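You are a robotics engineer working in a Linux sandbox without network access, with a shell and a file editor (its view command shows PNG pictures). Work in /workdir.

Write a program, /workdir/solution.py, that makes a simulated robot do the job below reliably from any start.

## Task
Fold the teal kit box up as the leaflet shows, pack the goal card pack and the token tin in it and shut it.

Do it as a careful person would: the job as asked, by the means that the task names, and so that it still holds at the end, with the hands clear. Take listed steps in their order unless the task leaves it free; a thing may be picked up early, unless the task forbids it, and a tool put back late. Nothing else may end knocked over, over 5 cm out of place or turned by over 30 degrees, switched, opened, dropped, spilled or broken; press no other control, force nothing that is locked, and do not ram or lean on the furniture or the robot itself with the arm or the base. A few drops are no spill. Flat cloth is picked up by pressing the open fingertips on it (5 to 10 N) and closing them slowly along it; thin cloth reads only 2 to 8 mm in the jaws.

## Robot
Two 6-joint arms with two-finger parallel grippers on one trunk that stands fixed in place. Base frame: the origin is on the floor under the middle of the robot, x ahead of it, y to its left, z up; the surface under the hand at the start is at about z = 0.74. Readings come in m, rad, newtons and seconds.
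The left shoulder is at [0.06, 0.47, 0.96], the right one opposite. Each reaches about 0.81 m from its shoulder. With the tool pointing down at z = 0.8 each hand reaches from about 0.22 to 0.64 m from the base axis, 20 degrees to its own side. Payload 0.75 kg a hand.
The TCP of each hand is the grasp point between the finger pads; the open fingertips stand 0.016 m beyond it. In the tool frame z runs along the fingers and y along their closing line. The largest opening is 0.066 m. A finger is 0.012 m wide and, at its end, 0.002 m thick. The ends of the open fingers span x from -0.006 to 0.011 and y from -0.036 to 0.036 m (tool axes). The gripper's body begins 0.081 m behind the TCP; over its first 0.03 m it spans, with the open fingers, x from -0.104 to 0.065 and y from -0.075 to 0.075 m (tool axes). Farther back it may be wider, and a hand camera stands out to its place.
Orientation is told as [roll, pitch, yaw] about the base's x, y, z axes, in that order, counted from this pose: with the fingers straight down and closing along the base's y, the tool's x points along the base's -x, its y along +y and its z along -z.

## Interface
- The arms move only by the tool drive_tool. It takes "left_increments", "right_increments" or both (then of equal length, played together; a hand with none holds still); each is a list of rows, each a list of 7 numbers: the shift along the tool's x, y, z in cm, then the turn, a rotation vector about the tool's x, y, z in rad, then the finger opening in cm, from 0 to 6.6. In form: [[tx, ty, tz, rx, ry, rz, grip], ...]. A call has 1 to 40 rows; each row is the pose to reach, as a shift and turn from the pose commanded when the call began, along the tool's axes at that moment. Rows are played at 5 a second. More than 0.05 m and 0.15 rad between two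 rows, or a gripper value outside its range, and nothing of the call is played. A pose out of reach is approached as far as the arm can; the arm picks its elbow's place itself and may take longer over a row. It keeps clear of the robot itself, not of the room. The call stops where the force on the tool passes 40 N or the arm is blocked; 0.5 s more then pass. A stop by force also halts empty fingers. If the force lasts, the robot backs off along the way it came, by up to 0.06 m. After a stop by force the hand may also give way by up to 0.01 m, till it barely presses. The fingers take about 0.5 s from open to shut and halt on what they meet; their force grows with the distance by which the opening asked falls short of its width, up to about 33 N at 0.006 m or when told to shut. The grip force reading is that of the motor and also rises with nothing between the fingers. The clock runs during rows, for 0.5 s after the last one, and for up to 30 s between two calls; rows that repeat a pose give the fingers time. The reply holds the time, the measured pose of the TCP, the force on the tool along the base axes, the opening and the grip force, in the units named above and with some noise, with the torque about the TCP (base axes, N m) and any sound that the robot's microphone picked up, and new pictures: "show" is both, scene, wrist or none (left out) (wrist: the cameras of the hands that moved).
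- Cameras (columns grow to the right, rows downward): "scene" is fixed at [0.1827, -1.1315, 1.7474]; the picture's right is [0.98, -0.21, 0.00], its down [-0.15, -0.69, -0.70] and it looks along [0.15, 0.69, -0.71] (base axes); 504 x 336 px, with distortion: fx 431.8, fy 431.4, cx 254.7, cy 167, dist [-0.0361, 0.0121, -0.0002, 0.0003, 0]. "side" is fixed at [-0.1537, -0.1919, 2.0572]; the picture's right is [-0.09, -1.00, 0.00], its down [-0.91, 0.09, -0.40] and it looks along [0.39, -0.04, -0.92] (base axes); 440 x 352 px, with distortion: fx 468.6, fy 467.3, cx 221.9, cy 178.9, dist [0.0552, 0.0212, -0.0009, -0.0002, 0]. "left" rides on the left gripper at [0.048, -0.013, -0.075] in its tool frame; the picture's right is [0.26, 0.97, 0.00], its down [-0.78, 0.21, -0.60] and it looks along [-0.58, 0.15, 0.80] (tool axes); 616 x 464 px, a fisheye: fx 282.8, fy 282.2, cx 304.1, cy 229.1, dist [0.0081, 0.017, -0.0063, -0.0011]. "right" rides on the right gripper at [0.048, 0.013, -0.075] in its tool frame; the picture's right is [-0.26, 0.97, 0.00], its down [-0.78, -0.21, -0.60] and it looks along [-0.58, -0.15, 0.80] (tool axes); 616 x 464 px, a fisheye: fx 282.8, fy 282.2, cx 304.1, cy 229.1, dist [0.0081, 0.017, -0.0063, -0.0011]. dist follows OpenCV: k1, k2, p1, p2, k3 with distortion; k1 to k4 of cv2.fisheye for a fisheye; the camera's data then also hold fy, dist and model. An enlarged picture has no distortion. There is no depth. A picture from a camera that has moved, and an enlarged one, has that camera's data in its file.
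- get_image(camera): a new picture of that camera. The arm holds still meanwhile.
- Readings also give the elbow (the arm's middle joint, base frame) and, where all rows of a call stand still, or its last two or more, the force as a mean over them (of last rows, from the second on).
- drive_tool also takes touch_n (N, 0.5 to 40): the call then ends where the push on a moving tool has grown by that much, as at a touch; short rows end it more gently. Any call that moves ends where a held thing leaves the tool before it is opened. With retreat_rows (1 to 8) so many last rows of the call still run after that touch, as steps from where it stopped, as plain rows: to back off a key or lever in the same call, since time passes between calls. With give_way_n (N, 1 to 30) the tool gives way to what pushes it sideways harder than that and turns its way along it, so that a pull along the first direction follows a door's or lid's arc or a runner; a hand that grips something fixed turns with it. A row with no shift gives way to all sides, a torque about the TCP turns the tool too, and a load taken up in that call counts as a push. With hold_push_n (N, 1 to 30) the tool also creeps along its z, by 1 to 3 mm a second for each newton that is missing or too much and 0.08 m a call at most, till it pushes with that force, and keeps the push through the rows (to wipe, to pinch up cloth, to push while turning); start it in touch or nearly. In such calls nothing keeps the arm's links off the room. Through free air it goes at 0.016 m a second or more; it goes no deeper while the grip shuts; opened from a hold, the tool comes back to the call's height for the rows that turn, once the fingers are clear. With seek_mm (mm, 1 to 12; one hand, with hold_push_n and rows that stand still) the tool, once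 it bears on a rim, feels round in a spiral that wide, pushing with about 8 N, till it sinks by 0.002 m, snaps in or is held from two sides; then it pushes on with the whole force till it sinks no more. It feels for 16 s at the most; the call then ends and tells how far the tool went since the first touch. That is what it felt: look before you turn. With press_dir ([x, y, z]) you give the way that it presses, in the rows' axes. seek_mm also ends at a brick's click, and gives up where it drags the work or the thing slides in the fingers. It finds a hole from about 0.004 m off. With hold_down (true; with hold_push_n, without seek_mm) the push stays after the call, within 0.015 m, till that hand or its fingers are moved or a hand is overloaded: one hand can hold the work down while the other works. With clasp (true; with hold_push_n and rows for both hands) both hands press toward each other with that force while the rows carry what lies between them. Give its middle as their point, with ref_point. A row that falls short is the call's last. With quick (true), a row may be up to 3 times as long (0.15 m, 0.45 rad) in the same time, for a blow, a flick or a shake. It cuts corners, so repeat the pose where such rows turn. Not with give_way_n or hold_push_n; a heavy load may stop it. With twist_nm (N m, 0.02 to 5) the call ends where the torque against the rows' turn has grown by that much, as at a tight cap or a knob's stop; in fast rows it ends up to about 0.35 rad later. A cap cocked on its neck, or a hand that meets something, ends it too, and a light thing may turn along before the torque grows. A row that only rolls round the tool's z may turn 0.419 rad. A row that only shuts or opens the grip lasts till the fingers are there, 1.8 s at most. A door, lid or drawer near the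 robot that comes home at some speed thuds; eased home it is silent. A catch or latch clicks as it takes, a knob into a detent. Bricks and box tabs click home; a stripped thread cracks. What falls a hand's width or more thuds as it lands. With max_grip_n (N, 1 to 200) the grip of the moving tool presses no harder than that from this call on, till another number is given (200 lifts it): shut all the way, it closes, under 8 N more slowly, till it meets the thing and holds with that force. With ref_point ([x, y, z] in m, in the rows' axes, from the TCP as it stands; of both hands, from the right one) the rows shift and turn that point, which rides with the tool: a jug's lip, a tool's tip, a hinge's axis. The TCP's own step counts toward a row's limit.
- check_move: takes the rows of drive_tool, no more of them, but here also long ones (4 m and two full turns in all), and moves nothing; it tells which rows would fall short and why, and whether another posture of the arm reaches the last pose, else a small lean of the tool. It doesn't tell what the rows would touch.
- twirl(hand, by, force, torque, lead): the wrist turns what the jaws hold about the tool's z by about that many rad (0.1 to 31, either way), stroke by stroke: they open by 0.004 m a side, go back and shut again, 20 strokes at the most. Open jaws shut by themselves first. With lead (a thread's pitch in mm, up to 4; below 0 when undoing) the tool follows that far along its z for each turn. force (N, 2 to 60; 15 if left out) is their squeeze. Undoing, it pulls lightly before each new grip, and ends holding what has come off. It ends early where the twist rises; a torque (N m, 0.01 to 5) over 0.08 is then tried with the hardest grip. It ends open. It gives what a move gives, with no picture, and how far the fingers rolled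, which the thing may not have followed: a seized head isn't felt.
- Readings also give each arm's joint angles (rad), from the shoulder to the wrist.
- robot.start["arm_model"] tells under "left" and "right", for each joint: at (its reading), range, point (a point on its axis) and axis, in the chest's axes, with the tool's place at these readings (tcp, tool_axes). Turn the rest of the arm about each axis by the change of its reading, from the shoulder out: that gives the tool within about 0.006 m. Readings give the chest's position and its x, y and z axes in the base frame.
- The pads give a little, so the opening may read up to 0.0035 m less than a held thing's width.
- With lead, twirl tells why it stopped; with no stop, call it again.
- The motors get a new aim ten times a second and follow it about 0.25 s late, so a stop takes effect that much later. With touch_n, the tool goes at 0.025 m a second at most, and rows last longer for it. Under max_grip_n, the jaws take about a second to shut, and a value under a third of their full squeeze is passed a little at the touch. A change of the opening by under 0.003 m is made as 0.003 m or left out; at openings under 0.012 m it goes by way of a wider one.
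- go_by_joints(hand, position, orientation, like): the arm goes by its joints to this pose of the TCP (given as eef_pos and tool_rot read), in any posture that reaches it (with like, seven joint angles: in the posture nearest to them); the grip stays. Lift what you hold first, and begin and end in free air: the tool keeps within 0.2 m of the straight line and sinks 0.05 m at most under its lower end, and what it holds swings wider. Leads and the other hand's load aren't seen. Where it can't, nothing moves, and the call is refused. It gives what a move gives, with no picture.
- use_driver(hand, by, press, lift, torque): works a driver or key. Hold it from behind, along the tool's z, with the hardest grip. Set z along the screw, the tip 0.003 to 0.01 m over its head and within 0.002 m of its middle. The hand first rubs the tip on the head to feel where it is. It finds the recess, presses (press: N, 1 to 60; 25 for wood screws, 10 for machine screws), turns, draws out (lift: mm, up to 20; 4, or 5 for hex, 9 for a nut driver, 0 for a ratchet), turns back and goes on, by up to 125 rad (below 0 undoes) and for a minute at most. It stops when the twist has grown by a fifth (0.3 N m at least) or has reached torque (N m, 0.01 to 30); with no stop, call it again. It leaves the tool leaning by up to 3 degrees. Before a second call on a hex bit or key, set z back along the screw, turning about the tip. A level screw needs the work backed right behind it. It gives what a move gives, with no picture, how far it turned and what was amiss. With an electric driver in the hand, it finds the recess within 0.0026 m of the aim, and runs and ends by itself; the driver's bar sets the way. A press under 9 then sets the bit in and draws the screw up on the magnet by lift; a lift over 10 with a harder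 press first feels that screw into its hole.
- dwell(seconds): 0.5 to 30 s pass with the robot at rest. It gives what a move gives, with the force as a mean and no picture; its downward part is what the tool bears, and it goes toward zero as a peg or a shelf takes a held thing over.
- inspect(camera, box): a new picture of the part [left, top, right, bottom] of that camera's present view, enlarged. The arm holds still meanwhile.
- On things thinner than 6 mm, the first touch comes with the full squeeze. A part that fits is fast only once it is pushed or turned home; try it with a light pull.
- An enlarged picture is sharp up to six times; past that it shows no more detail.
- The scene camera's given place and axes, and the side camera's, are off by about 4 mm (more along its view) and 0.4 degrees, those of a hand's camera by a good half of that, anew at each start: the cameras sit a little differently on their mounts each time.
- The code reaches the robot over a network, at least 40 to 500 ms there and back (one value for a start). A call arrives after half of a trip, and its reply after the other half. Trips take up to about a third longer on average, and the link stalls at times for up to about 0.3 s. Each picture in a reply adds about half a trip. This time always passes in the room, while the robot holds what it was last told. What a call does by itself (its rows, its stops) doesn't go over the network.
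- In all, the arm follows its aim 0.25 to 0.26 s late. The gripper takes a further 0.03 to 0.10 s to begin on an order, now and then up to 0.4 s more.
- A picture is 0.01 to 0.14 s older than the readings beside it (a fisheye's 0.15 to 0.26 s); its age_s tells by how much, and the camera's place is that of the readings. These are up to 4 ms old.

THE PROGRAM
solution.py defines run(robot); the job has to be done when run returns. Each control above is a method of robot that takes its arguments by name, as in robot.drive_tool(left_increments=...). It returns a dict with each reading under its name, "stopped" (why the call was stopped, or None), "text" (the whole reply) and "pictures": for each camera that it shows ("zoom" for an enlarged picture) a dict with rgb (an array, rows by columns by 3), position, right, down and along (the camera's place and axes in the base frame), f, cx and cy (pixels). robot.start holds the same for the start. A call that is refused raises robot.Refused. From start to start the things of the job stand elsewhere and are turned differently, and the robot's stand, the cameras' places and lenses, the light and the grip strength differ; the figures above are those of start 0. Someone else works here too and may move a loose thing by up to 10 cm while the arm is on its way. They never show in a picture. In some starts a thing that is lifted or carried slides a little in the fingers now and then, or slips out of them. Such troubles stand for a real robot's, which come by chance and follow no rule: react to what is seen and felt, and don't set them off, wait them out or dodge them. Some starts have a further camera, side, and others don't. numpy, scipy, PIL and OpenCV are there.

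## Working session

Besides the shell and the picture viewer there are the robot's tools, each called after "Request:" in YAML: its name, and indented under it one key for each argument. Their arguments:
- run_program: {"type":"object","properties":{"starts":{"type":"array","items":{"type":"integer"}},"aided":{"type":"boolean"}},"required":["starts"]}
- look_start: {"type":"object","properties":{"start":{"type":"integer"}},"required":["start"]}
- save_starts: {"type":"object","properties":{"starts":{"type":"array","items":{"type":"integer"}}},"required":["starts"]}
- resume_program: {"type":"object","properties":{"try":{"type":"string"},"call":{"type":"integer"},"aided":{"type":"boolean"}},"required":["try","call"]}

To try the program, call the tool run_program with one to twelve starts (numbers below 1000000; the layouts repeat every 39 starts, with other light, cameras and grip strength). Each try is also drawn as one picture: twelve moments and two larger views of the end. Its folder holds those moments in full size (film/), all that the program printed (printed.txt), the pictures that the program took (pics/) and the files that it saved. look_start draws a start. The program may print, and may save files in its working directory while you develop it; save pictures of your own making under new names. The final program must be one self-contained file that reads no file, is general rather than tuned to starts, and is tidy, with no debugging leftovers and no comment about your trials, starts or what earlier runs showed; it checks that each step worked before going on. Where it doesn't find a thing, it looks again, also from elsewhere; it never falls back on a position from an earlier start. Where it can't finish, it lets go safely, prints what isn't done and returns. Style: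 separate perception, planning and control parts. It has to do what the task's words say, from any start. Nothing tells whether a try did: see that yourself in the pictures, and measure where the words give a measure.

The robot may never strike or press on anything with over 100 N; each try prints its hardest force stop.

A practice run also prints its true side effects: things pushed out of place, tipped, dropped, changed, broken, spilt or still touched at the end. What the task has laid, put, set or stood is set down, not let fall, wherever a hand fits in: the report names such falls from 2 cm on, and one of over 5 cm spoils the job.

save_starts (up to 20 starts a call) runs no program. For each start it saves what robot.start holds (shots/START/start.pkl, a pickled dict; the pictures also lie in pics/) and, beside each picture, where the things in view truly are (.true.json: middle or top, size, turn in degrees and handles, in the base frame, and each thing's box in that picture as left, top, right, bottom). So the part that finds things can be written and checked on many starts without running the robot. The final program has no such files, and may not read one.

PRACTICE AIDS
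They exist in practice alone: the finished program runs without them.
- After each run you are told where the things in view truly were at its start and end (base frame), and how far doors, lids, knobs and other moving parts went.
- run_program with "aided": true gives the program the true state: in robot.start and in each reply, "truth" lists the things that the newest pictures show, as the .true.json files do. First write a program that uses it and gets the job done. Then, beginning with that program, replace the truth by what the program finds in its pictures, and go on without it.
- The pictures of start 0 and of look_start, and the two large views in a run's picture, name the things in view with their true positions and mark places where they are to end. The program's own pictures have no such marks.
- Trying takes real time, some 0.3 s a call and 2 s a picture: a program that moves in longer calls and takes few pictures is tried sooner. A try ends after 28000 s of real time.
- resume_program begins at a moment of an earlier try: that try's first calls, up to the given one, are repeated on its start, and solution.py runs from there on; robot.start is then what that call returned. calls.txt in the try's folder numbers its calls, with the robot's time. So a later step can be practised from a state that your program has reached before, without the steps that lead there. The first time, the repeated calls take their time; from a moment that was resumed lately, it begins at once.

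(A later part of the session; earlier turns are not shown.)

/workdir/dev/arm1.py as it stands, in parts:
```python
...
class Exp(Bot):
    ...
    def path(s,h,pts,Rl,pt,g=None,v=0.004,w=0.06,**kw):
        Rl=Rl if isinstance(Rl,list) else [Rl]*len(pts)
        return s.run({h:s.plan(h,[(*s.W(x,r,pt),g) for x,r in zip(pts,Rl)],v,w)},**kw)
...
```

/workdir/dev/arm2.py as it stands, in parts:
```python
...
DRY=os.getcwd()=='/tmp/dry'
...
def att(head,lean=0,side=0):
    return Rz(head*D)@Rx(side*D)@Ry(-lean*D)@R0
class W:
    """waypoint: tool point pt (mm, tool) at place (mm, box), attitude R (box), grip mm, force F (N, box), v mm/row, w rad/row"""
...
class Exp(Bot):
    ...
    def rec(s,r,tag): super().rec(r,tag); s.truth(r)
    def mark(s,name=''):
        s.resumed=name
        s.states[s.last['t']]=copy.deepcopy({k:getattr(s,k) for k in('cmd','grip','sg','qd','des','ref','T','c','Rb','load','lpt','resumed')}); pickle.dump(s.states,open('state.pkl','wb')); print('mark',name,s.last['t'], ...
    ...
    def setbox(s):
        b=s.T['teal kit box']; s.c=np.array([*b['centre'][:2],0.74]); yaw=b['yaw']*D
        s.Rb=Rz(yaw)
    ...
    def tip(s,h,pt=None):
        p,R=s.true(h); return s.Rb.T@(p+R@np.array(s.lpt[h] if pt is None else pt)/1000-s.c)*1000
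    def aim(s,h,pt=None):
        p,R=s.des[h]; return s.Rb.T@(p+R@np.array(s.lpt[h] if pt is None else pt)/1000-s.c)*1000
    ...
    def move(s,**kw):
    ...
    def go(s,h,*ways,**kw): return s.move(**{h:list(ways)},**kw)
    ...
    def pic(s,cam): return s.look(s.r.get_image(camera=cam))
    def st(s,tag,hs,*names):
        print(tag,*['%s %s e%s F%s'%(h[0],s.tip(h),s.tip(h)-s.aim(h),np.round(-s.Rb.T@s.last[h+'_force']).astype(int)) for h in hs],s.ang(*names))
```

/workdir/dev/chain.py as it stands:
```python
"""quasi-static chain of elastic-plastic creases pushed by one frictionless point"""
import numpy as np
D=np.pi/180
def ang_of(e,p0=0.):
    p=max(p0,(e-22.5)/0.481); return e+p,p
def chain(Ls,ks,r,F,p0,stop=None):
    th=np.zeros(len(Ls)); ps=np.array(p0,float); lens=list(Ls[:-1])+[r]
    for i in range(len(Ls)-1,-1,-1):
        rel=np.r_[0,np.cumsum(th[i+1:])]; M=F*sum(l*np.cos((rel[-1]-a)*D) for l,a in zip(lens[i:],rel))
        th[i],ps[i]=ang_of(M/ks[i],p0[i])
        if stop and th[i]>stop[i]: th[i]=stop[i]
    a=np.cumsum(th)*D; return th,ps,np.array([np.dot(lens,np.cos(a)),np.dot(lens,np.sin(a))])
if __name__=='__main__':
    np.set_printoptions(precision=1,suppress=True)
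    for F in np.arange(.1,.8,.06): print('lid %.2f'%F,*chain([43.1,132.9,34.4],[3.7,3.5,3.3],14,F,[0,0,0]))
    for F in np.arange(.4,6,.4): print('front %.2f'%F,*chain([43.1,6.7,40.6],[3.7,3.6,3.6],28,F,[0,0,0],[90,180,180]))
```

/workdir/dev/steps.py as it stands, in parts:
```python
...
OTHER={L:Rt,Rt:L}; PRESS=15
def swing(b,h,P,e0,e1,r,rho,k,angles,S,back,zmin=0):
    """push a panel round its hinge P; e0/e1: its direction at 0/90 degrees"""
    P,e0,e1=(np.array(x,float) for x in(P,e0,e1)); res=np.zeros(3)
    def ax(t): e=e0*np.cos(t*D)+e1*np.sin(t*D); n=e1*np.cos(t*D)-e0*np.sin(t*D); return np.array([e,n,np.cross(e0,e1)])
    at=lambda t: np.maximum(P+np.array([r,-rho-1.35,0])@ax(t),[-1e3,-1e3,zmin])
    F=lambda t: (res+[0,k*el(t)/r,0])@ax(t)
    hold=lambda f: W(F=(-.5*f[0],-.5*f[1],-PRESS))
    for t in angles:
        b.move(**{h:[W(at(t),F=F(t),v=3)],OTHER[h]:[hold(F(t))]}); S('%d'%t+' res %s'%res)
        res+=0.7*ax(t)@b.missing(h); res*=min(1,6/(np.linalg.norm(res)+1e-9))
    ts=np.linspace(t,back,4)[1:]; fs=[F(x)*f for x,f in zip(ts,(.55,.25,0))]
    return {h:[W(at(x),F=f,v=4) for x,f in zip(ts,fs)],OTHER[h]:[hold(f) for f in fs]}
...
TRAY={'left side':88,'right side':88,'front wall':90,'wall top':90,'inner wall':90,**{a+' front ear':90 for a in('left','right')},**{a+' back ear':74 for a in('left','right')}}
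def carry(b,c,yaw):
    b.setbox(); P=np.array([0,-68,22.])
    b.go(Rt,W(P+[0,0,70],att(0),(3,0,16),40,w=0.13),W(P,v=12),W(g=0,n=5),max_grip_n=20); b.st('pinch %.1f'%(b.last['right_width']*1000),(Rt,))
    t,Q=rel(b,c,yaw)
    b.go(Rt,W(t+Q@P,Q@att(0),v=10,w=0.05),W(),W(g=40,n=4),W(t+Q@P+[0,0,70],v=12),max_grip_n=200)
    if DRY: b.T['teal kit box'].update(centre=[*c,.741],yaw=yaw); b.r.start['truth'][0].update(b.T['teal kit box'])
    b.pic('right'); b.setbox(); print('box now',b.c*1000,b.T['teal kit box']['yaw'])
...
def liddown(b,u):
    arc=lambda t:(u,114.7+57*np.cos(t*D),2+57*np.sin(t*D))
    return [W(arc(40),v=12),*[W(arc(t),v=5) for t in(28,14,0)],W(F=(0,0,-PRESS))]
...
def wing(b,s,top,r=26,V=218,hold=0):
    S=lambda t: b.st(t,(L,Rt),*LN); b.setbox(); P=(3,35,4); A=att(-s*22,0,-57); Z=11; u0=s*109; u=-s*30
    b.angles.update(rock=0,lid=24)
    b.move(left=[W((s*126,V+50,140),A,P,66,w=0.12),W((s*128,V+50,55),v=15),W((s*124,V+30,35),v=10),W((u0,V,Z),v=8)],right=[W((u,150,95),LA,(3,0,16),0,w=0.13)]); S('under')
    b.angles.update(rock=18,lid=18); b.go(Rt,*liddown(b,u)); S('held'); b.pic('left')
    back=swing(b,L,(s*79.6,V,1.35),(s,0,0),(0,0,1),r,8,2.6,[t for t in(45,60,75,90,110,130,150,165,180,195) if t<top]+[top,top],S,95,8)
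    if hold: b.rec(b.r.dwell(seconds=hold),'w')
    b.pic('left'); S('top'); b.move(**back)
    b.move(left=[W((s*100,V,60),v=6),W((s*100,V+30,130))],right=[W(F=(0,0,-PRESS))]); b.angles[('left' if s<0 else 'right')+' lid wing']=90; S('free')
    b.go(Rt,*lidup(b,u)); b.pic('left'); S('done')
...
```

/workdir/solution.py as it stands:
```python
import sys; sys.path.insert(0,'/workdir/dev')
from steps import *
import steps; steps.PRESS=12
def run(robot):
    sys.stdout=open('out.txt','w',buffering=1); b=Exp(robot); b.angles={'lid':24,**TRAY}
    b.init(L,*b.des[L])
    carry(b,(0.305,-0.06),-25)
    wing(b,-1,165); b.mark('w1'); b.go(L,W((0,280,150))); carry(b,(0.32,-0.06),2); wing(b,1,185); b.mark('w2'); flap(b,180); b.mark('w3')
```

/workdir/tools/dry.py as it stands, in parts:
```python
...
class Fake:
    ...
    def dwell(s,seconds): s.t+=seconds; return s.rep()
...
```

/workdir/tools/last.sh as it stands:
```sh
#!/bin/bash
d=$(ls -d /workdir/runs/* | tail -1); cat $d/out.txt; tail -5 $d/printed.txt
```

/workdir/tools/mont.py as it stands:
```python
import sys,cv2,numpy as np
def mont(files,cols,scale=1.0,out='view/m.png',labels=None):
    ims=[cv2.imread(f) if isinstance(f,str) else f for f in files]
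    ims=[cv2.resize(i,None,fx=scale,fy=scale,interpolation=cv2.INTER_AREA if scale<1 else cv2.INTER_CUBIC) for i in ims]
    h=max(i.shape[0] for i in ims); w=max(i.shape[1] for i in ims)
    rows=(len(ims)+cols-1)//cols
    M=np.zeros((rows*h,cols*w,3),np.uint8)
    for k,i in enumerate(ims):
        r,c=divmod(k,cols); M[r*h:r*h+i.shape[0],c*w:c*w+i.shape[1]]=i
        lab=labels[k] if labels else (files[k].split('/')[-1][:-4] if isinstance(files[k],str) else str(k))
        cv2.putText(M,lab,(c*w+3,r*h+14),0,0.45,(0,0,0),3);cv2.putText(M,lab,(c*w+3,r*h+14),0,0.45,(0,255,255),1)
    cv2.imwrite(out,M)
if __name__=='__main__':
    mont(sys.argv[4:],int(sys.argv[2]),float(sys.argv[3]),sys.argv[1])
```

View /workdir/view/m36.png

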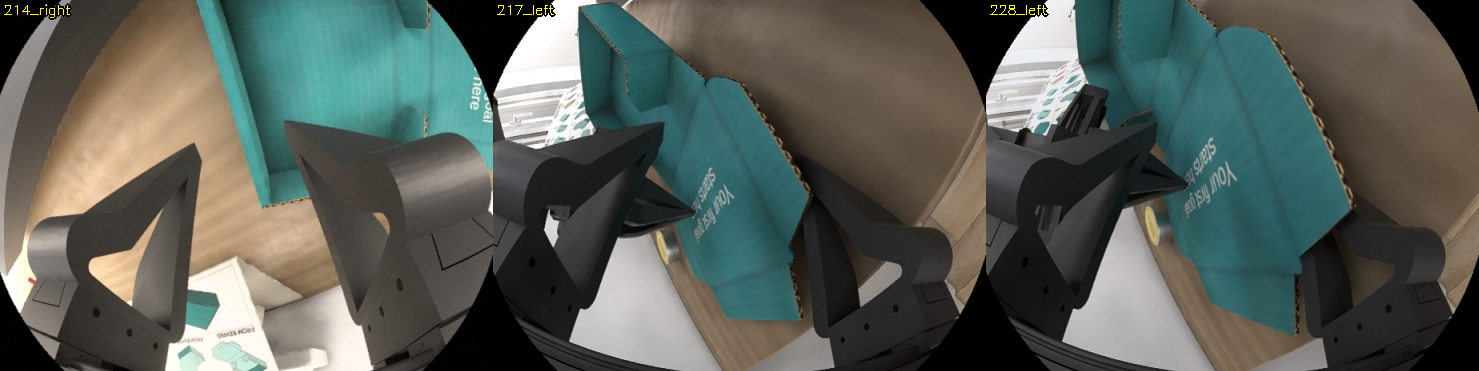

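```bash
cd /workdir && python3 - <<'E'
s=open('dev/steps.py').read()
s=s.replace("u0=s*109; u=-s*30","u0=s*109; u=s*4")
s=s.replace("""S('%d'%t+' res %s'%res)
""","""S('%d'%t+' res %s'%res)
        if not DRY and b.tip(OTHER[h])[2]>9: print('holder lifted'); raise SystemExit
""")
s=s.replace("r,8,2.6,[t for t in(45,","r,8,3.2,[t for t in(30,45,")
open('dev/steps.py','w').write(s)
E
sed -i 's/^import steps.*//' solution.py; W=0.01 python3 tools/dry.py 0 moved; grep CLEAR /tmp/dry/out.txt
```

```text
dry ok 64 calls 460 s
   CLEAR 375.5 {'hands': 11} row 3/4 left [ 11. -37.  10.] right [ 60.  24. -70.]
   CLEAR 376.8 {'hands': 8} row 3/4 left [ -3. -35.  16.] right [ 30.  25. -48.]
   CLEAR 378.1 {'hands': 4} row 2/3 left [ -3. -35.  16.] right [ 30.  25. -48.]
   CLEAR 379.9 {'hands': 6} row 0/9 left [ -3. -35.  16.] right [ 30.  25. -48.]
   CLEAR 390.5 {'r-front wall': 8, 'r-wall top': 7, 'r-inner wall': 10, 'r-left front ear': 10} 
   CLEAR 415.8 {'hands': 7} row 3/4 left [  9. -33.  16.] right [-26.  25. -48.]
   CLEAR 417.1 {'hands': 3} row 2/3 left [  9. -35.  16.] right [-26.  25. -48.]
   CLEAR 418.2 {'hands': 2} row 2/3 left [  7. -35.  16.] right [-24.  23. -42.]
```

```bash
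cd /workdir && python3 - <<'E'
s=open('dev/steps.py').read()
s=s.replace("114.7+57*np.cos(t*D),2+57*np.sin(t*D)","114.7+52*np.cos(t*D),2+52*np.sin(t*D)")
s=s.replace("P=(3,35,4); A=att(-s*22,0,-57); Z=11; u0=s*109; u=s*4","P=(3,30,4); A=att(-s*22,0,-57); Z=11; u0=s*109; u=0").replace("W((s*126,V+50,140),A,P,66,w=0.12)","W((s*126,V+50,140),A,P,56,w=0.12)")
s=s.replace("b.setbox(); P=np.array([0,-68,22.])","b.setbox(); P=np.array([0,-68,22.]); b.angles.update(rock=0,lid=24)")
open('dev/steps.py','w').write(s)
E
W=0.01 python3 tools/dry.py 0 moved; grep CLEAR /tmp/dry/out.txt
```

```text
dry ok 64 calls 460 s
```

Request:
resume_program:
  try: "036_start0"
  call: 163
  aided: true

```text
start 0: the program ran to its end; ended at 469 s after 64 calls; force stops 0; side effects: none; picture: runs/038_start0/film.png
truly, at the start (base frame, m): teal kit box middle [0.326, -0.105, 0.741], turned -3.0 degrees; goal card pack middle [0.554, -0.119, 0.749], turned -78.0 degrees; teal kit box inside top [0.326, -0.103, 0.743], turned -3.0 degrees; token tin middle [0.527, 0.025, 0.749], turned -111.0 degrees; teal kit box inner wall middle [0.319, -0.247, 0.741], turned to 0.0 degrees (shut 90.0, open 0.0); teal kit box wall top middle [0.32, -0.223, 0.741], turned to -0.0 degrees (shut 90.0, open 0.0); teal kit box front wall middle [0.321, -0.198, 0.741], turned to -0.0 degrees (shut 90.0, open 0.0); teal kit box right front ear middle [0.426, -0.206, 0.741], turned to -0.0 degrees (shut 90.0, open 0.0); teal kit box lid middle [0.336, 0.076, 0.741], turned to 0.0 degrees (shut 90.0, open 0.0); teal kit box back wall middle [0.331, -0.012, 0.741], turned to -0.0 degrees (shut 90.0, open 0.0); teal kit box left front ear middle [0.216, -0.194, 0.741], turned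 to -0.0 degrees (shut 90.0, open 0.0); teal kit box right lid wing middle [0.432, 0.074, 0.741], turned to 0.0 degrees (shut 90.0, open 0.0); box leaflet middle [0.529, -0.475, 0.873], turned -90.0 degrees; teal kit box right back ear middle [0.436, -0.018, 0.741], turned to 0.0 degrees (shut 90.0, open 0.0); teal kit box lid flap middle [0.34, 0.159, 0.741], turned to 0.0 degrees (shut 90.0, open 0.0); teal kit box left lid wing middle [0.241, 0.084, 0.741], turned to 0.0 degrees (shut 90.0, open 0.0)
truly, at the end (base frame, m): teal kit box middle [0.32, -0.058, 0.742], turned 3.0 degrees; goal card pack middle [0.554, -0.119, 0.749], turned -78.0 degrees; teal kit box inside top [0.32, -0.057, 0.743], turned 3.0 degrees; token tin middle [0.527, 0.025, 0.749], turned -111.0 degrees; teal kit box left lid wing middle [0.225, 0.111, 0.78], turned to 69.8 degrees (shut 90.0, open 0.0); teal kit box lid middle [0.31, 0.118, 0.765], turned to 21.9 degrees (shut 90.0, open 0.0); teal kit box lid flap middle [0.307, 0.173, 0.804], turned to 94.6 degrees (shut 90.0, open 0.0); teal kit box left back ear middle [0.255, 0.013, 0.764], turned to 73.2 degrees (shut 90.0, open 0.0); teal kit box back wall middle [0.315, 0.035, 0.742], turned to -1.5 degrees (shut 90.0, open 0.0); teal kit box right lid wing middle [0.388, 0.12, 0.781], turned to 95.4 degrees (shut 90.0, open 0.0); teal kit box right back ear middle [0.377, 0.02, 0.764], turned to 73.1 degrees (shut 90.0, open 0.0); teal kit box left side middle [0.236, -0.063, 0.764], turned to 88.6 degrees (shut 90.0, open 0.0); teal kit box right side middle [0.404, -0.054, 0.764], turned to 88.6 degrees (shut 90.0, open 0.0); teal kit box wall top middle [0.324, -0.127, 0.785], turned to 74.8 degrees (shut 90.0, open 0.0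); teal kit box inner wall middle [0.324, -0.123, 0.765], turned to 103.9 degrees (shut 90.0, open 0.0); teal kit box left front ear middle [0.266, -0.13, 0.764], turned to 89.5 degrees (shut 90.0, open 0.0)
truly, parts that move: teal kit box inner wall turns from 90 (shut) to 0 (open) degrees: 0 at the start, 0 to 103.9 on the way, 103.9 at the end; teal kit box wall top turns from 90 (shut) to 0 (open) degrees: -0 at the start, -0 to 80.9 on the way, 74.8 at the end; teal kit box front wall turns from 90 (shut) to 0 (open) degrees: -0 at the start, -0 to 89.9 on the way, 89.6 at the end; teal kit box right front ear turns from 90 (shut) to 0 (open) degrees: -0 at the start, -0 to -0 on the way, -0 at the end; teal kit box lid turns from 90 (shut) to 0 (open) degrees: 0 at the start, 0 to 24.3 on the way, 21.9 at the end; teal kit box back wall turns from 90 (shut) to 0 (open) degrees: -0 at the start, -1.6 to -0 on the way, -1.5 at the end; teal kit box left front ear turns from 90 (shut) to 0 (open) degrees: -0 at the start, -0 to 89.6 on the way, 89.5 at the end; teal kit box right lid wing turns from 90 (shut) to 0 (open) degrees: 0 at the start, 0 to 172 on the way, 95.4 at the end
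```

```bash
cd /workdir && tools/last.sh | sed 's/ r \[[^]]*\] e\(\[[^]]*\]\) F\[[^]]*\]/ he\1/; s/ F\[[^]]*\]//; s/ bw=[^ ]*//' | cut -c1-170; python3 tools/mont.py view/m36.png 3 0.6 $(ls runs/038_start0/pics/*_left.png)
```

```text
resume 351.7 351.7
pinch 8.6 he[-0.1 -1.4 -1. ]  box -1 -2 2 y-10 t0
box now [305. -63. 740.] -25.0
under l [-108.7  217.5   11.6] e[ 0.3 -0.5  0.6] he[-2.5  1.3 -0.1] l=24.3 llw=0.0 rlw=0.0 lf=1.3 box 0 0 2 y-25 t0
held l [-109.2  217.5    8.6] e[-0.2 -0.5 -2.4] he[-1.6  3.9  5.8] l=19.6 llw=11.7 rlw=0.0 lf=1.3 box 2 7 27 y-24 t12
30 res [0. 0. 0.] l [-108.4  216.9    6.2] e[-1.6 -1.1 -1.8] he[-0.7  3.2  4.4] l=19.5 llw=12.7 rlw=0.0 lf=1.3 box 3 6 30 y-24 t14
45 res [0.7 1.  0.5] l [-106.5  217.6    8.6] e[-1.9 -0.4 -4.5] he[-0.4  2.9  4.9] l=19.5 llw=14.0 rlw=0.0 lf=1.3 box 2 5 29 y-25 t13
60 res [3.4 2.7 1.3] l [-97.1 220.1  16.5] e[ 3.6  2.1 -2.7] he[4.4 1.7 5.7] l=19.4 llw=24.8 rlw=0.0 lf=1.3 box -1 4 25 y-27 t11
75 res [5.4 2.  1.6] l [-87.  220.2  25.2] e[8.3 2.2 1.2] he[5.  2.5 6. ] l=19.4 llw=62.6 rlw=0.0 lf=1.3 box -2 5 26 y-28 t12
90 res [ 5.7 -0.2  1.8] l [-83.7 222.2  26.4] e[ 5.2  4.2 -0.9] he[6.2 2.4 6. ] l=19.4 llw=67.3 rlw=0.0 lf=1.3 box -4 6 32 y-29 t14
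110 res [ 5.7 -1.5  1.3] l [-69.5 225.7  29.3] e[10.   7.7  0.3] he[ 8.9 -0.4  0.2] l=18.6 llw=85.2 rlw=1.2 lf=1.3 box -13 6 36 y-35 t17
130 res [ 4.8 -3.5  0.7] l [-57.8 224.6  33.3] e[12.3  6.6  6. ] he[ 9.9 -0.1  0.4] l=18.6 llw=109.8 rlw=1.2 lf=1.3 box -13 6 36 y-35 t17
150 res [ 2.  -4.  -0.2] l [-60.3 220.1  21.3] e[ 1.5  2.1 -1.2] he[ 8.9 -0.   0.3] l=18.6 llw=116.3 rlw=1.2 lf=1.3 box -13 6 36 y-35 t17
165 res [ 1.9 -5.1 -0.3] l [-60.8 217.2  15.5] e[-3.9 -0.8 -1.6] he[ 9.1 -0.1  0.3] l=18.6 llw=128.9 rlw=1.2 lf=1.3 box -13 6 36 y-35 t17
165 res [ 2.9 -4.9 -0.5] l [-59.  216.9  16.2] e[-2.1 -1.1 -1. ] he[9.1 0.1 0.2] l=18.6 llw=134.9 rlw=1.2 lf=1.3 box -13 6 36 y-35 t17
top l [-59.  216.9  16.2] e[-2.1 -1.1 -1. ] he[9.1 0.1 0.2] l=18.6 llw=135.0 rlw=1.2 lf=1.3 box -13 6 36 y-35 t17
free l [-100.5  246.8  131.3] e[-0.5 -1.2  1.3] he[ 9.7 -0.6 -0. ] l=18.6 llw=69.9 rlw=1.2 lf=1.3 box -13 6 36 y-35 t17
done l [-99.9 247.4 132.7] e[ 0.1 -0.6  2.7] he[0.3 1.2 1.7] l=21.6 llw=69.8 rlw=1.2 lf=1.3 box -12 1 2 y-33 t0
mark w1 391.1 wall 41
pinch 8.6 he[-0.7 -2.7 -1.1]  box 1 -4 2 y-33 t0
box now [321. -60. 740.] 1.0
under l [105.4 217.7  10.2] e[-3.6 -0.3 -0.8] he[-0.6  0.7  0.3] l=22.7 llw=69.8 rlw=1.2 lf=1.3 box 0 0 2 y1 t0
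held l [106.6 220.4   6.3] e[-2.4  2.4 -4.7] he[1.5 3.4 3.7] l=19.6 llw=69.8 rlw=12.7 lf=1.3 box -1 6 30 y1 t14
30 res [0. 0. 0.] l [106.8 219.8   6.5] e[ 0.1  1.8 -1.5] he[1.4 2.9 3.6] l=19.6 llw=69.8 rlw=13.7 lf=1.3 box -1 6 31 y1 t14
45 res [0.2 0.4 0.2] l [105.4 220.5   9.4] e[ 0.8  2.5 -3.7] he[1.4 3.5 4.2] l=19.6 llw=69.8 rlw=19.1 lf=1.3 box 0 7 30 y1 t14
60 res [1.  1.8 0. ] l [ 96.5 220.6  16.2] e[-4.2  2.6 -3. ] he[0.6 3.1 2.4] l=19.6 llw=69.8 rlw=55.9 lf=1.3 box 0 7 34 y1 t16
75 res [1.7 1.2 0.7] l [ 92.5 220.9  18.4] e[-2.8  2.9 -5.6] he[0.5 3.  2.6] l=19.6 llw=69.8 rlw=65.0 lf=1.3 box -1 8 40 y2 t18
90 res [3.6 1.5 0.7] l [ 87.1 224.7  21.5] e[-1.8  6.7 -5.9] he[-2.9  4.2  3.9] l=19.2 llw=69.8 rlw=68.5 lf=1.3 box 0 10 41 y3 t18
110 res [5.  1.1 1.6] l [ 58.7 204.3  33.1] e[-20.8 -13.7   4.1] he[-5.5  2.8 -0.3] l=18.8 llw=69.8 rlw=127.4 lf=1.3 box 5 9 37 y7 t17
130 res [ 1.3 -2.   1. ] l [ 52.5 208.6  27.6] e[-17.5  -9.4   0.3] he[-4.9  3.6  0.2] l=18.8 llw=69.8 rlw=141.4 lf=1.3 box 5 9 37 y7 t17
150 res [-1.3 -4.   0.2] l [ 59.7 220.   21.2] e[-2.1  2.  -1.2] he[-6.   3.5  0.2] l=18.8 llw=69.8 rlw=140.8 lf=1.3 box 5 9 37 y7 t17
165 res [-1.8 -4.2  0.8] l [ 57.9 220.1  16. ] e[ 1.   2.1 -1.1] he[-5.7  3.2 -0.3] l=18.8 llw=69.8 rlw=155.4 lf=1.3 box 5 9 37 y7 t17
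180 res [-1.6 -4.5  1.2] l [ 56.2 220.1  10.5] e[ 2.6  2.1 -0.2] he[-6.2  3.5 -0.1] l=18.8 llw=69.8 rlw=172.0 lf=1.3 box 5 9 37 y7 t17
185 res [-1.2 -4.5  1.5] l [ 56.  220.5   9.3] e[3.1 2.5 0.9] he[-5.5  3.3 -0. ] l=18.8 llw=69.8 rlw=172.0 lf=1.3 box 5 9 37 y7 t17
185 res [-0.9 -3.8  2.2] l [ 56.2 220.2   9.5] e[3.3 2.2 1.1] he[-5.5  3.3 -0. ] l=18.8 llw=69.8 rlw=172.0 lf=1.3 box 5 9 37 y7 t17
top l [ 56.2 220.2   9.5] e[3.3 2.2 1.1] he[-5.5  3.3 -0. ] l=18.8 llw=69.8 rlw=172.0 lf=1.3 box 5 9 37 y7 t17
free l [100.  248.  130.2] e[-0.   0.   0.2] he[-5.9  3.3 -0.1] l=18.8 llw=69.8 rlw=95.4 lf=1.3 box 5 9 37 y7 t17
done l [ 99.1 248.2 130.8] e[-0.9  0.2  0.8] he[1.1 0.8 1.9] l=21.7 llw=69.8 rlw=95.4 lf=1.3 box 5 4 2 y6 t0
mark w2 437.0 wall 88
under l [ 34.8 272.2  10.9] e[-0.2 -1.8  0.9] he[-0.5  0.9  1.7] l=21.7 llw=69.8 rlw=95.4 lf=1.3 box 0 0 2 y6 t0
held l [ 35.  272.9   8.6] e[ 0.  -1.1 -1.4] he[1.  2.8 3.3] l=19.6 llw=69.8 rlw=95.4 lf=12.8 box 0 6 33 y6 t15
35 res [0. 0. 0.] l [ 37.2 269.2  14.1] e[ 2.2 -1.  -0.2] he[2.1 1.5 1.9] l=19.6 llw=69.8 rlw=95.4 lf=25.8 box -1 5 34 y5 t16
50 res [ 1.3  0.2 -0.7] l [ 37.  266.8  18.9] e[ 2.   0.7 -0.9] he[1.6 1.9 3.2] l=19.6 llw=69.8 rlw=95.4 lf=35.6 box -1 5 34 y5 t16
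70 res [ 2.2  0.6 -1.3] l [ 35.2 253.1  28.6] e[ 0.2 -5.6  3.6] he[3.7 0.6 1.4] l=18.7 llw=69.8 rlw=95.4 lf=77.5 box -7 3 36 y3 t17
90 res [ 2.  -1.3 -1.5] l [ 29.8 243.2  31.1] e[-5.2 -6.7  3.8] he[3.7 0.6 1.4] l=18.7 llw=69.8 rlw=95.4 lf=96.8 box -7 3 36 y3 t17
110 res [ 0.6 -2.7 -0.7] l [ 32.3 237.6  27.8] e[-2.7 -3.3  1.2] he[3.5 0.2 0.2] l=18.7 llw=69.8 rlw=95.4 lf=108.8 box -7 3 36 y3 t17
130 res [ 0.  -3.5 -0.4] l [ 31.4 230.5  23.2] e[-3.6 -2.2  0.4] he[3.5 0.2 0.2] l=18.7 llw=69.8 rlw=95.4 lf=126.5 box -7 3 36 y3 t17
150 res [-0.4 -3.6  0.2] l [ 31.4 224.1  16. ] e[-3.6 -2.2 -0.4] he[3.5 0.2 0.2] l=18.7 llw=69.8 rlw=95.4 lf=148.1 box -7 3 36 y3 t17
165 res [-0.8 -4.4  0.5] l [ 32.  221.9   9.8] e[-3.  -1.2 -0.6] he[3.7 0.3 0.9] l=18.7 llw=69.8 rlw=95.4 lf=164.2 box -7 3 36 y3 t17
180 res [-1.  -4.8  0.9] l [ 32.7 222.2   5. ] e[-2.3  0.6  1.3] he[ 3.4 -0.   0.8] l=18.7 llw=69.8 rlw=95.4 lf=172.0 box -7 3 36 y3 t17
180 res [ 0.2 -3.1  1.8] l [ 32.8 222.2   5. ] e[-2.2  0.6  1.3] he[4.2 0.2 1.3] l=18.7 llw=69.8 rlw=95.4 lf=172.0 box -7 3 36 y3 t17
top l [ 32.8 222.2   5. ] e[-2.2  0.6  1.3] he[4.2 0.2 1.3] l=18.7 llw=69.8 rlw=95.4 lf=172.0 box -7 3 36 y3 t17
free l [ 35.1 288.8 131.3] e[ 0.1 -1.2  1.3] he[3.4 0.4 0.7] l=18.7 llw=69.8 rlw=95.4 lf=94.6 box -6 4 36 y3 t17
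done l [ 34.9 288.7 132.1] e[-0.1 -1.3  2.1] he[1.3 2.  2.9] l=21.9 llw=69.8 rlw=95.4 lf=94.6 box -6 -1 2 y3 t0
mark w3 468.7 wall 117
```

View /workdir/view/m36.png

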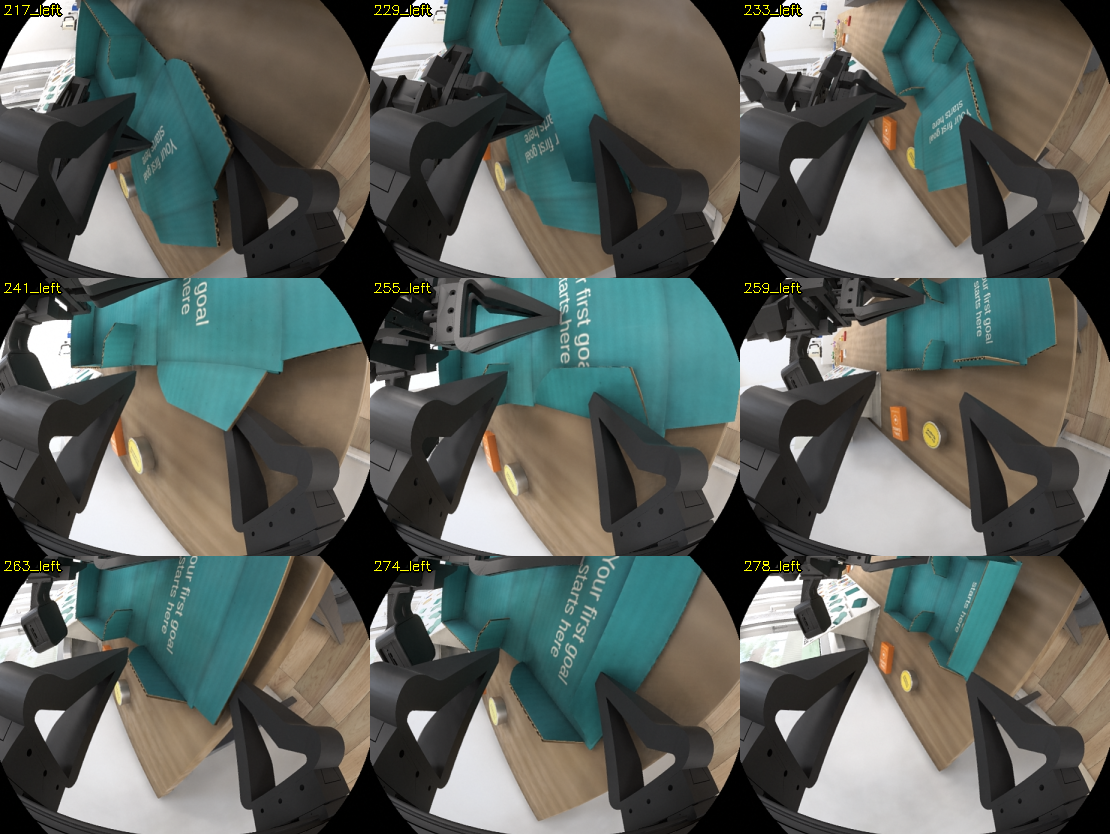

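```bash
cd /workdir && cp runs/038_start0/state.pkl dev/ && tail -2 runs/038_start0/calls.txt | cut -c1-100; cat >> dev/steps.py <<'E'
def lchain(a,c,s,off=2.5):
    d=lambda t: np.array([0,np.cos(t*D),np.sin(t*D)]); n=np.array([0,-np.sin((a+c)*D),np.cos((a+c)*D)])
    return np.array([0,71.6,1.35])+43.1*d(a)+s*d(a+c)-off*n,n
BH=np.array([0,10,2.]); BA=att(-90,-42)
def backup(b,s=95):
    S=lambda t: b.st(t,(L,Rt),*LN,'wall top'); b.setbox(); P=(3,34,15); A=att(0,0,-57); b.angles.update(rock=0,lid=22)
    way=lambda a,c,f=1: W(lchain(a,c,s)[0],F=f*lchain(a,c,s)[1],v=8)
    b.move(left=[W((0,310,130),A,P,66,w=0.12),W((0,310,45),v=15),W((0,250,22),v=10),W((0,205,25),v=8)],right=[W(BH+[0,-30,90],BA,(-3,0,16),0,w=0.13),W(BH+[0,-8,12],v=12),W(BH,v=4),W(F=(0,0,-12))]); S('under')
    for k in(((0,24,0),(10,32),(25,35)),((40,37),(55,38)),((70,39),),((85,40),)): b.go(L,*[way(*x) for x in k]); S(str(k[-1]))
    b.pic('left'); S('top')
    b.go(L,way(70,35,.6),way(55,30,.3),way(40,25,0),W((0,190,110))); b.angles.update({'back wall':42,'lid':24}); b.pic('left'); S('free')
def shut(b,s=95):
    S=lambda t: b.st(t,(L,Rt),*LN,'wall top'); b.setbox()
    way=lambda a,c,f=1.2: W(lchain(a,c,s)[0],F=f*lchain(a,c,s)[1],v=8)
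    b.move(left=[way(35,24,0),way(50,28,.5),way(65,34),way(80,40)],right=[W(F=(0,0,-12))]); S('up')
    b.go(Rt,W(F=(0,0,0)),W(BH+[0,-10,15],v=6),W(BH+[0,-100,110],v=15)); S('out')
    for k in((86,45),(88,55),(88,65),(88,75),(89,82),(90,88),(90,92)): b.go(L,way(*k)); S(str(k))
    b.pic('right'); b.go(L,W(F=(0,0,-8))); S('press')
    b.go(L,W(F=(0,0,0)),W(b.aim(L)+[0,0,25],v=4),W(b.aim(L)+[0,60,120])); b.pic('right'); S('free')
    b.rec(b.r.dwell(seconds=10),'w'); b.pic('right'); b.pic('left'); S('later')
E
cat > solution.py <<'E'
import sys; sys.path.insert(0,'/workdir/dev')
from steps import *
def run(robot):
    sys.stdout=open('out.txt','w',buffering=1); b=Exp(robot); b.angles={'lid':24,**TRAY,'left lid wing':70,'right lid wing':95,'lid flap':95}
    carry(b,(0.305,-0.06),-25); wing(b,-1,185); carry(b,(0.33,-0.04),0); b.mark('w4')
    backup(b); b.mark('b1'); shut(b)
E
W=0.01 python3 tools/dry.py 0 w3; grep CLEAR /tmp/dry/out.txt
```

```text
226 468.7 s drive_tool
227 468.8 s get_image
dry ok 50 calls 568 s
   CLEAR 538.2 {'l-lid': -1, 'l-lid flap': -1} 
   CLEAR 546.8 {'l-lid': 11, 'l-lid flap': 0} 
   CLEAR 547.9 {'l-lid flap': 11} 
   CLEAR 550.1 {'l-lid flap': 4} 
   CLEAR 551.2 {'l-lid flap': 2} 
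   CLEAR 552.1 {'l-lid flap': -1} 
   CLEAR 553.0 {'l-lid': 9, 'l-lid flap': -1, 'l-right lid wing': 12} 
```

Request:
resume_program:
  try: "038_start0"
  call: 226
  aided: true

```text
start 0: the program ran to its end; ended at 501 s after 17 calls; force stops 1, the hardest at 40 N; side effects: kit box lid is still touched; kit box left dust is still touched; picture: runs/039_start0/film.png
truly, at the start (base frame, m): teal kit box middle [0.326, -0.105, 0.741], turned -3.0 degrees; goal card pack middle [0.554, -0.119, 0.749], turned -78.0 degrees; teal kit box inside top [0.326, -0.103, 0.743], turned -3.0 degrees; token tin middle [0.527, 0.025, 0.749], turned -111.0 degrees; teal kit box inner wall middle [0.319, -0.247, 0.741], turned to 0.0 degrees (shut 90.0, open 0.0); teal kit box wall top middle [0.32, -0.223, 0.741], turned to -0.0 degrees (shut 90.0, open 0.0); teal kit box front wall middle [0.321, -0.198, 0.741], turned to -0.0 degrees (shut 90.0, open 0.0); teal kit box right front ear middle [0.426, -0.206, 0.741], turned to -0.0 degrees (shut 90.0, open 0.0); teal kit box lid middle [0.336, 0.076, 0.741], turned to 0.0 degrees (shut 90.0, open 0.0); teal kit box back wall middle [0.331, -0.012, 0.741], turned to -0.0 degrees (shut 90.0, open 0.0); teal kit box left front ear middle [0.216, -0.194, 0.741], turned to -0.0 degrees (shut 90.0, open 0.0); teal kit box right lid wing middle [0.432, 0.074, 0.741], turned to 0.0 degrees (shut 90.0, open 0.0); box leaflet middle [0.529, -0.475, 0.873], turned -90.0 degrees; teal kit box right back ear middle [0.436, -0.018, 0.741], turned to 0.0 degrees (shut 90.0, open 0.0); teal kit box lid flap middle [0.34, 0.159, 0.741], turned to 0.0 degrees (shut 90.0, open 0.0); teal kit box left lid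 wing middle [0.241, 0.084, 0.741], turned to 0.0 degrees (shut 90.0, open 0.0)
truly, at the end (base frame, m): teal kit box middle [0.307, -0.061, 0.779], turned -27.0 degrees; goal card pack middle [0.554, -0.119, 0.749], turned -78.0 degrees; teal kit box inside top [0.308, -0.059, 0.78], turned -27.0 degrees; token tin middle [0.527, 0.025, 0.749], turned -111.0 degrees; teal kit box lid middle [0.386, 0.096, 0.741], turned to 19.6 degrees (shut 90.0, open 0.0); teal kit box left lid wing middle [0.33, 0.127, 0.745], turned to 168.0 degrees (shut 90.0, open 0.0); teal kit box lid flap middle [0.409, 0.142, 0.751], turned to 146.6 degrees (shut 90.0, open 0.0); teal kit box back wall middle [0.347, 0.018, 0.749], turned to -1.1 degrees (shut 90.0, open 0.0); teal kit box right lid wing middle [0.457, 0.063, 0.758], turned to 95.3 degrees (shut 90.0, open 0.0); teal kit box left back ear middle [0.288, 0.036, 0.776], turned to 73.2 degrees (shut 90.0, open 0.0); teal kit box right back ear middle [0.397, -0.018, 0.776], turned to 73.1 degrees (shut 90.0, open 0.0); teal kit box left side middle [0.235, -0.017, 0.799], turned to 88.6 degrees (shut 90.0, open 0.0); teal kit box right side middle [0.386, -0.093, 0.799], turned to 88.6 degrees (shut 90.0, open 0.0); teal kit box inner wall middle [0.283, -0.109, 0.822], turned to 105.3 degrees (shut 90.0, open 0.0); teal kit box wall top middle [0.284, -0.107, 0.842], turned to 73.4 degrees (shut 90.0, open 0.0); teal kit box front wall middle [0.28, -0.116, 0.822], turned to 89.6 degrees (shut 90.0, open 0.0)
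truly, parts that move: teal kit box inner wall turns from 90 (shut) to 0 (open) degrees: 0 at the start, 0 to 105.5 on the way, 105.3 at the end; teal kit box wall top turns from 90 (shut) to 0 (open) degrees: -0 at the start, -0 to 80.9 on the way, 73.4 at the end; teal kit box front wall turns from 90 (shut) to 0 (open) degrees: -0 at the start, -0 to 89.9 on the way, 89.6 at the end; teal kit box right front ear turns from 90 (shut) to 0 (open) degrees: -0 at the start, -0 to -0 on the way, -0 at the end; teal kit box lid turns from 90 (shut) to 0 (open) degrees: 0 at the start, 0 to 24.3 on the way, 19.6 at the end; teal kit box back wall turns from 90 (shut) to 0 (open) degrees: -0 at the start, -1.6 to -0 on the way, -1.1 at the end; teal kit box left front ear turns from 90 (shut) to 0 (open) degrees: -0 at the start, -0 to 89.6 on the way, 89.6 at the end; teal kit box right lid wing turns from 90 (shut) to 0 (open) degrees: 0 at the start, 0 to 172 on the way, 95.3 at the end
```

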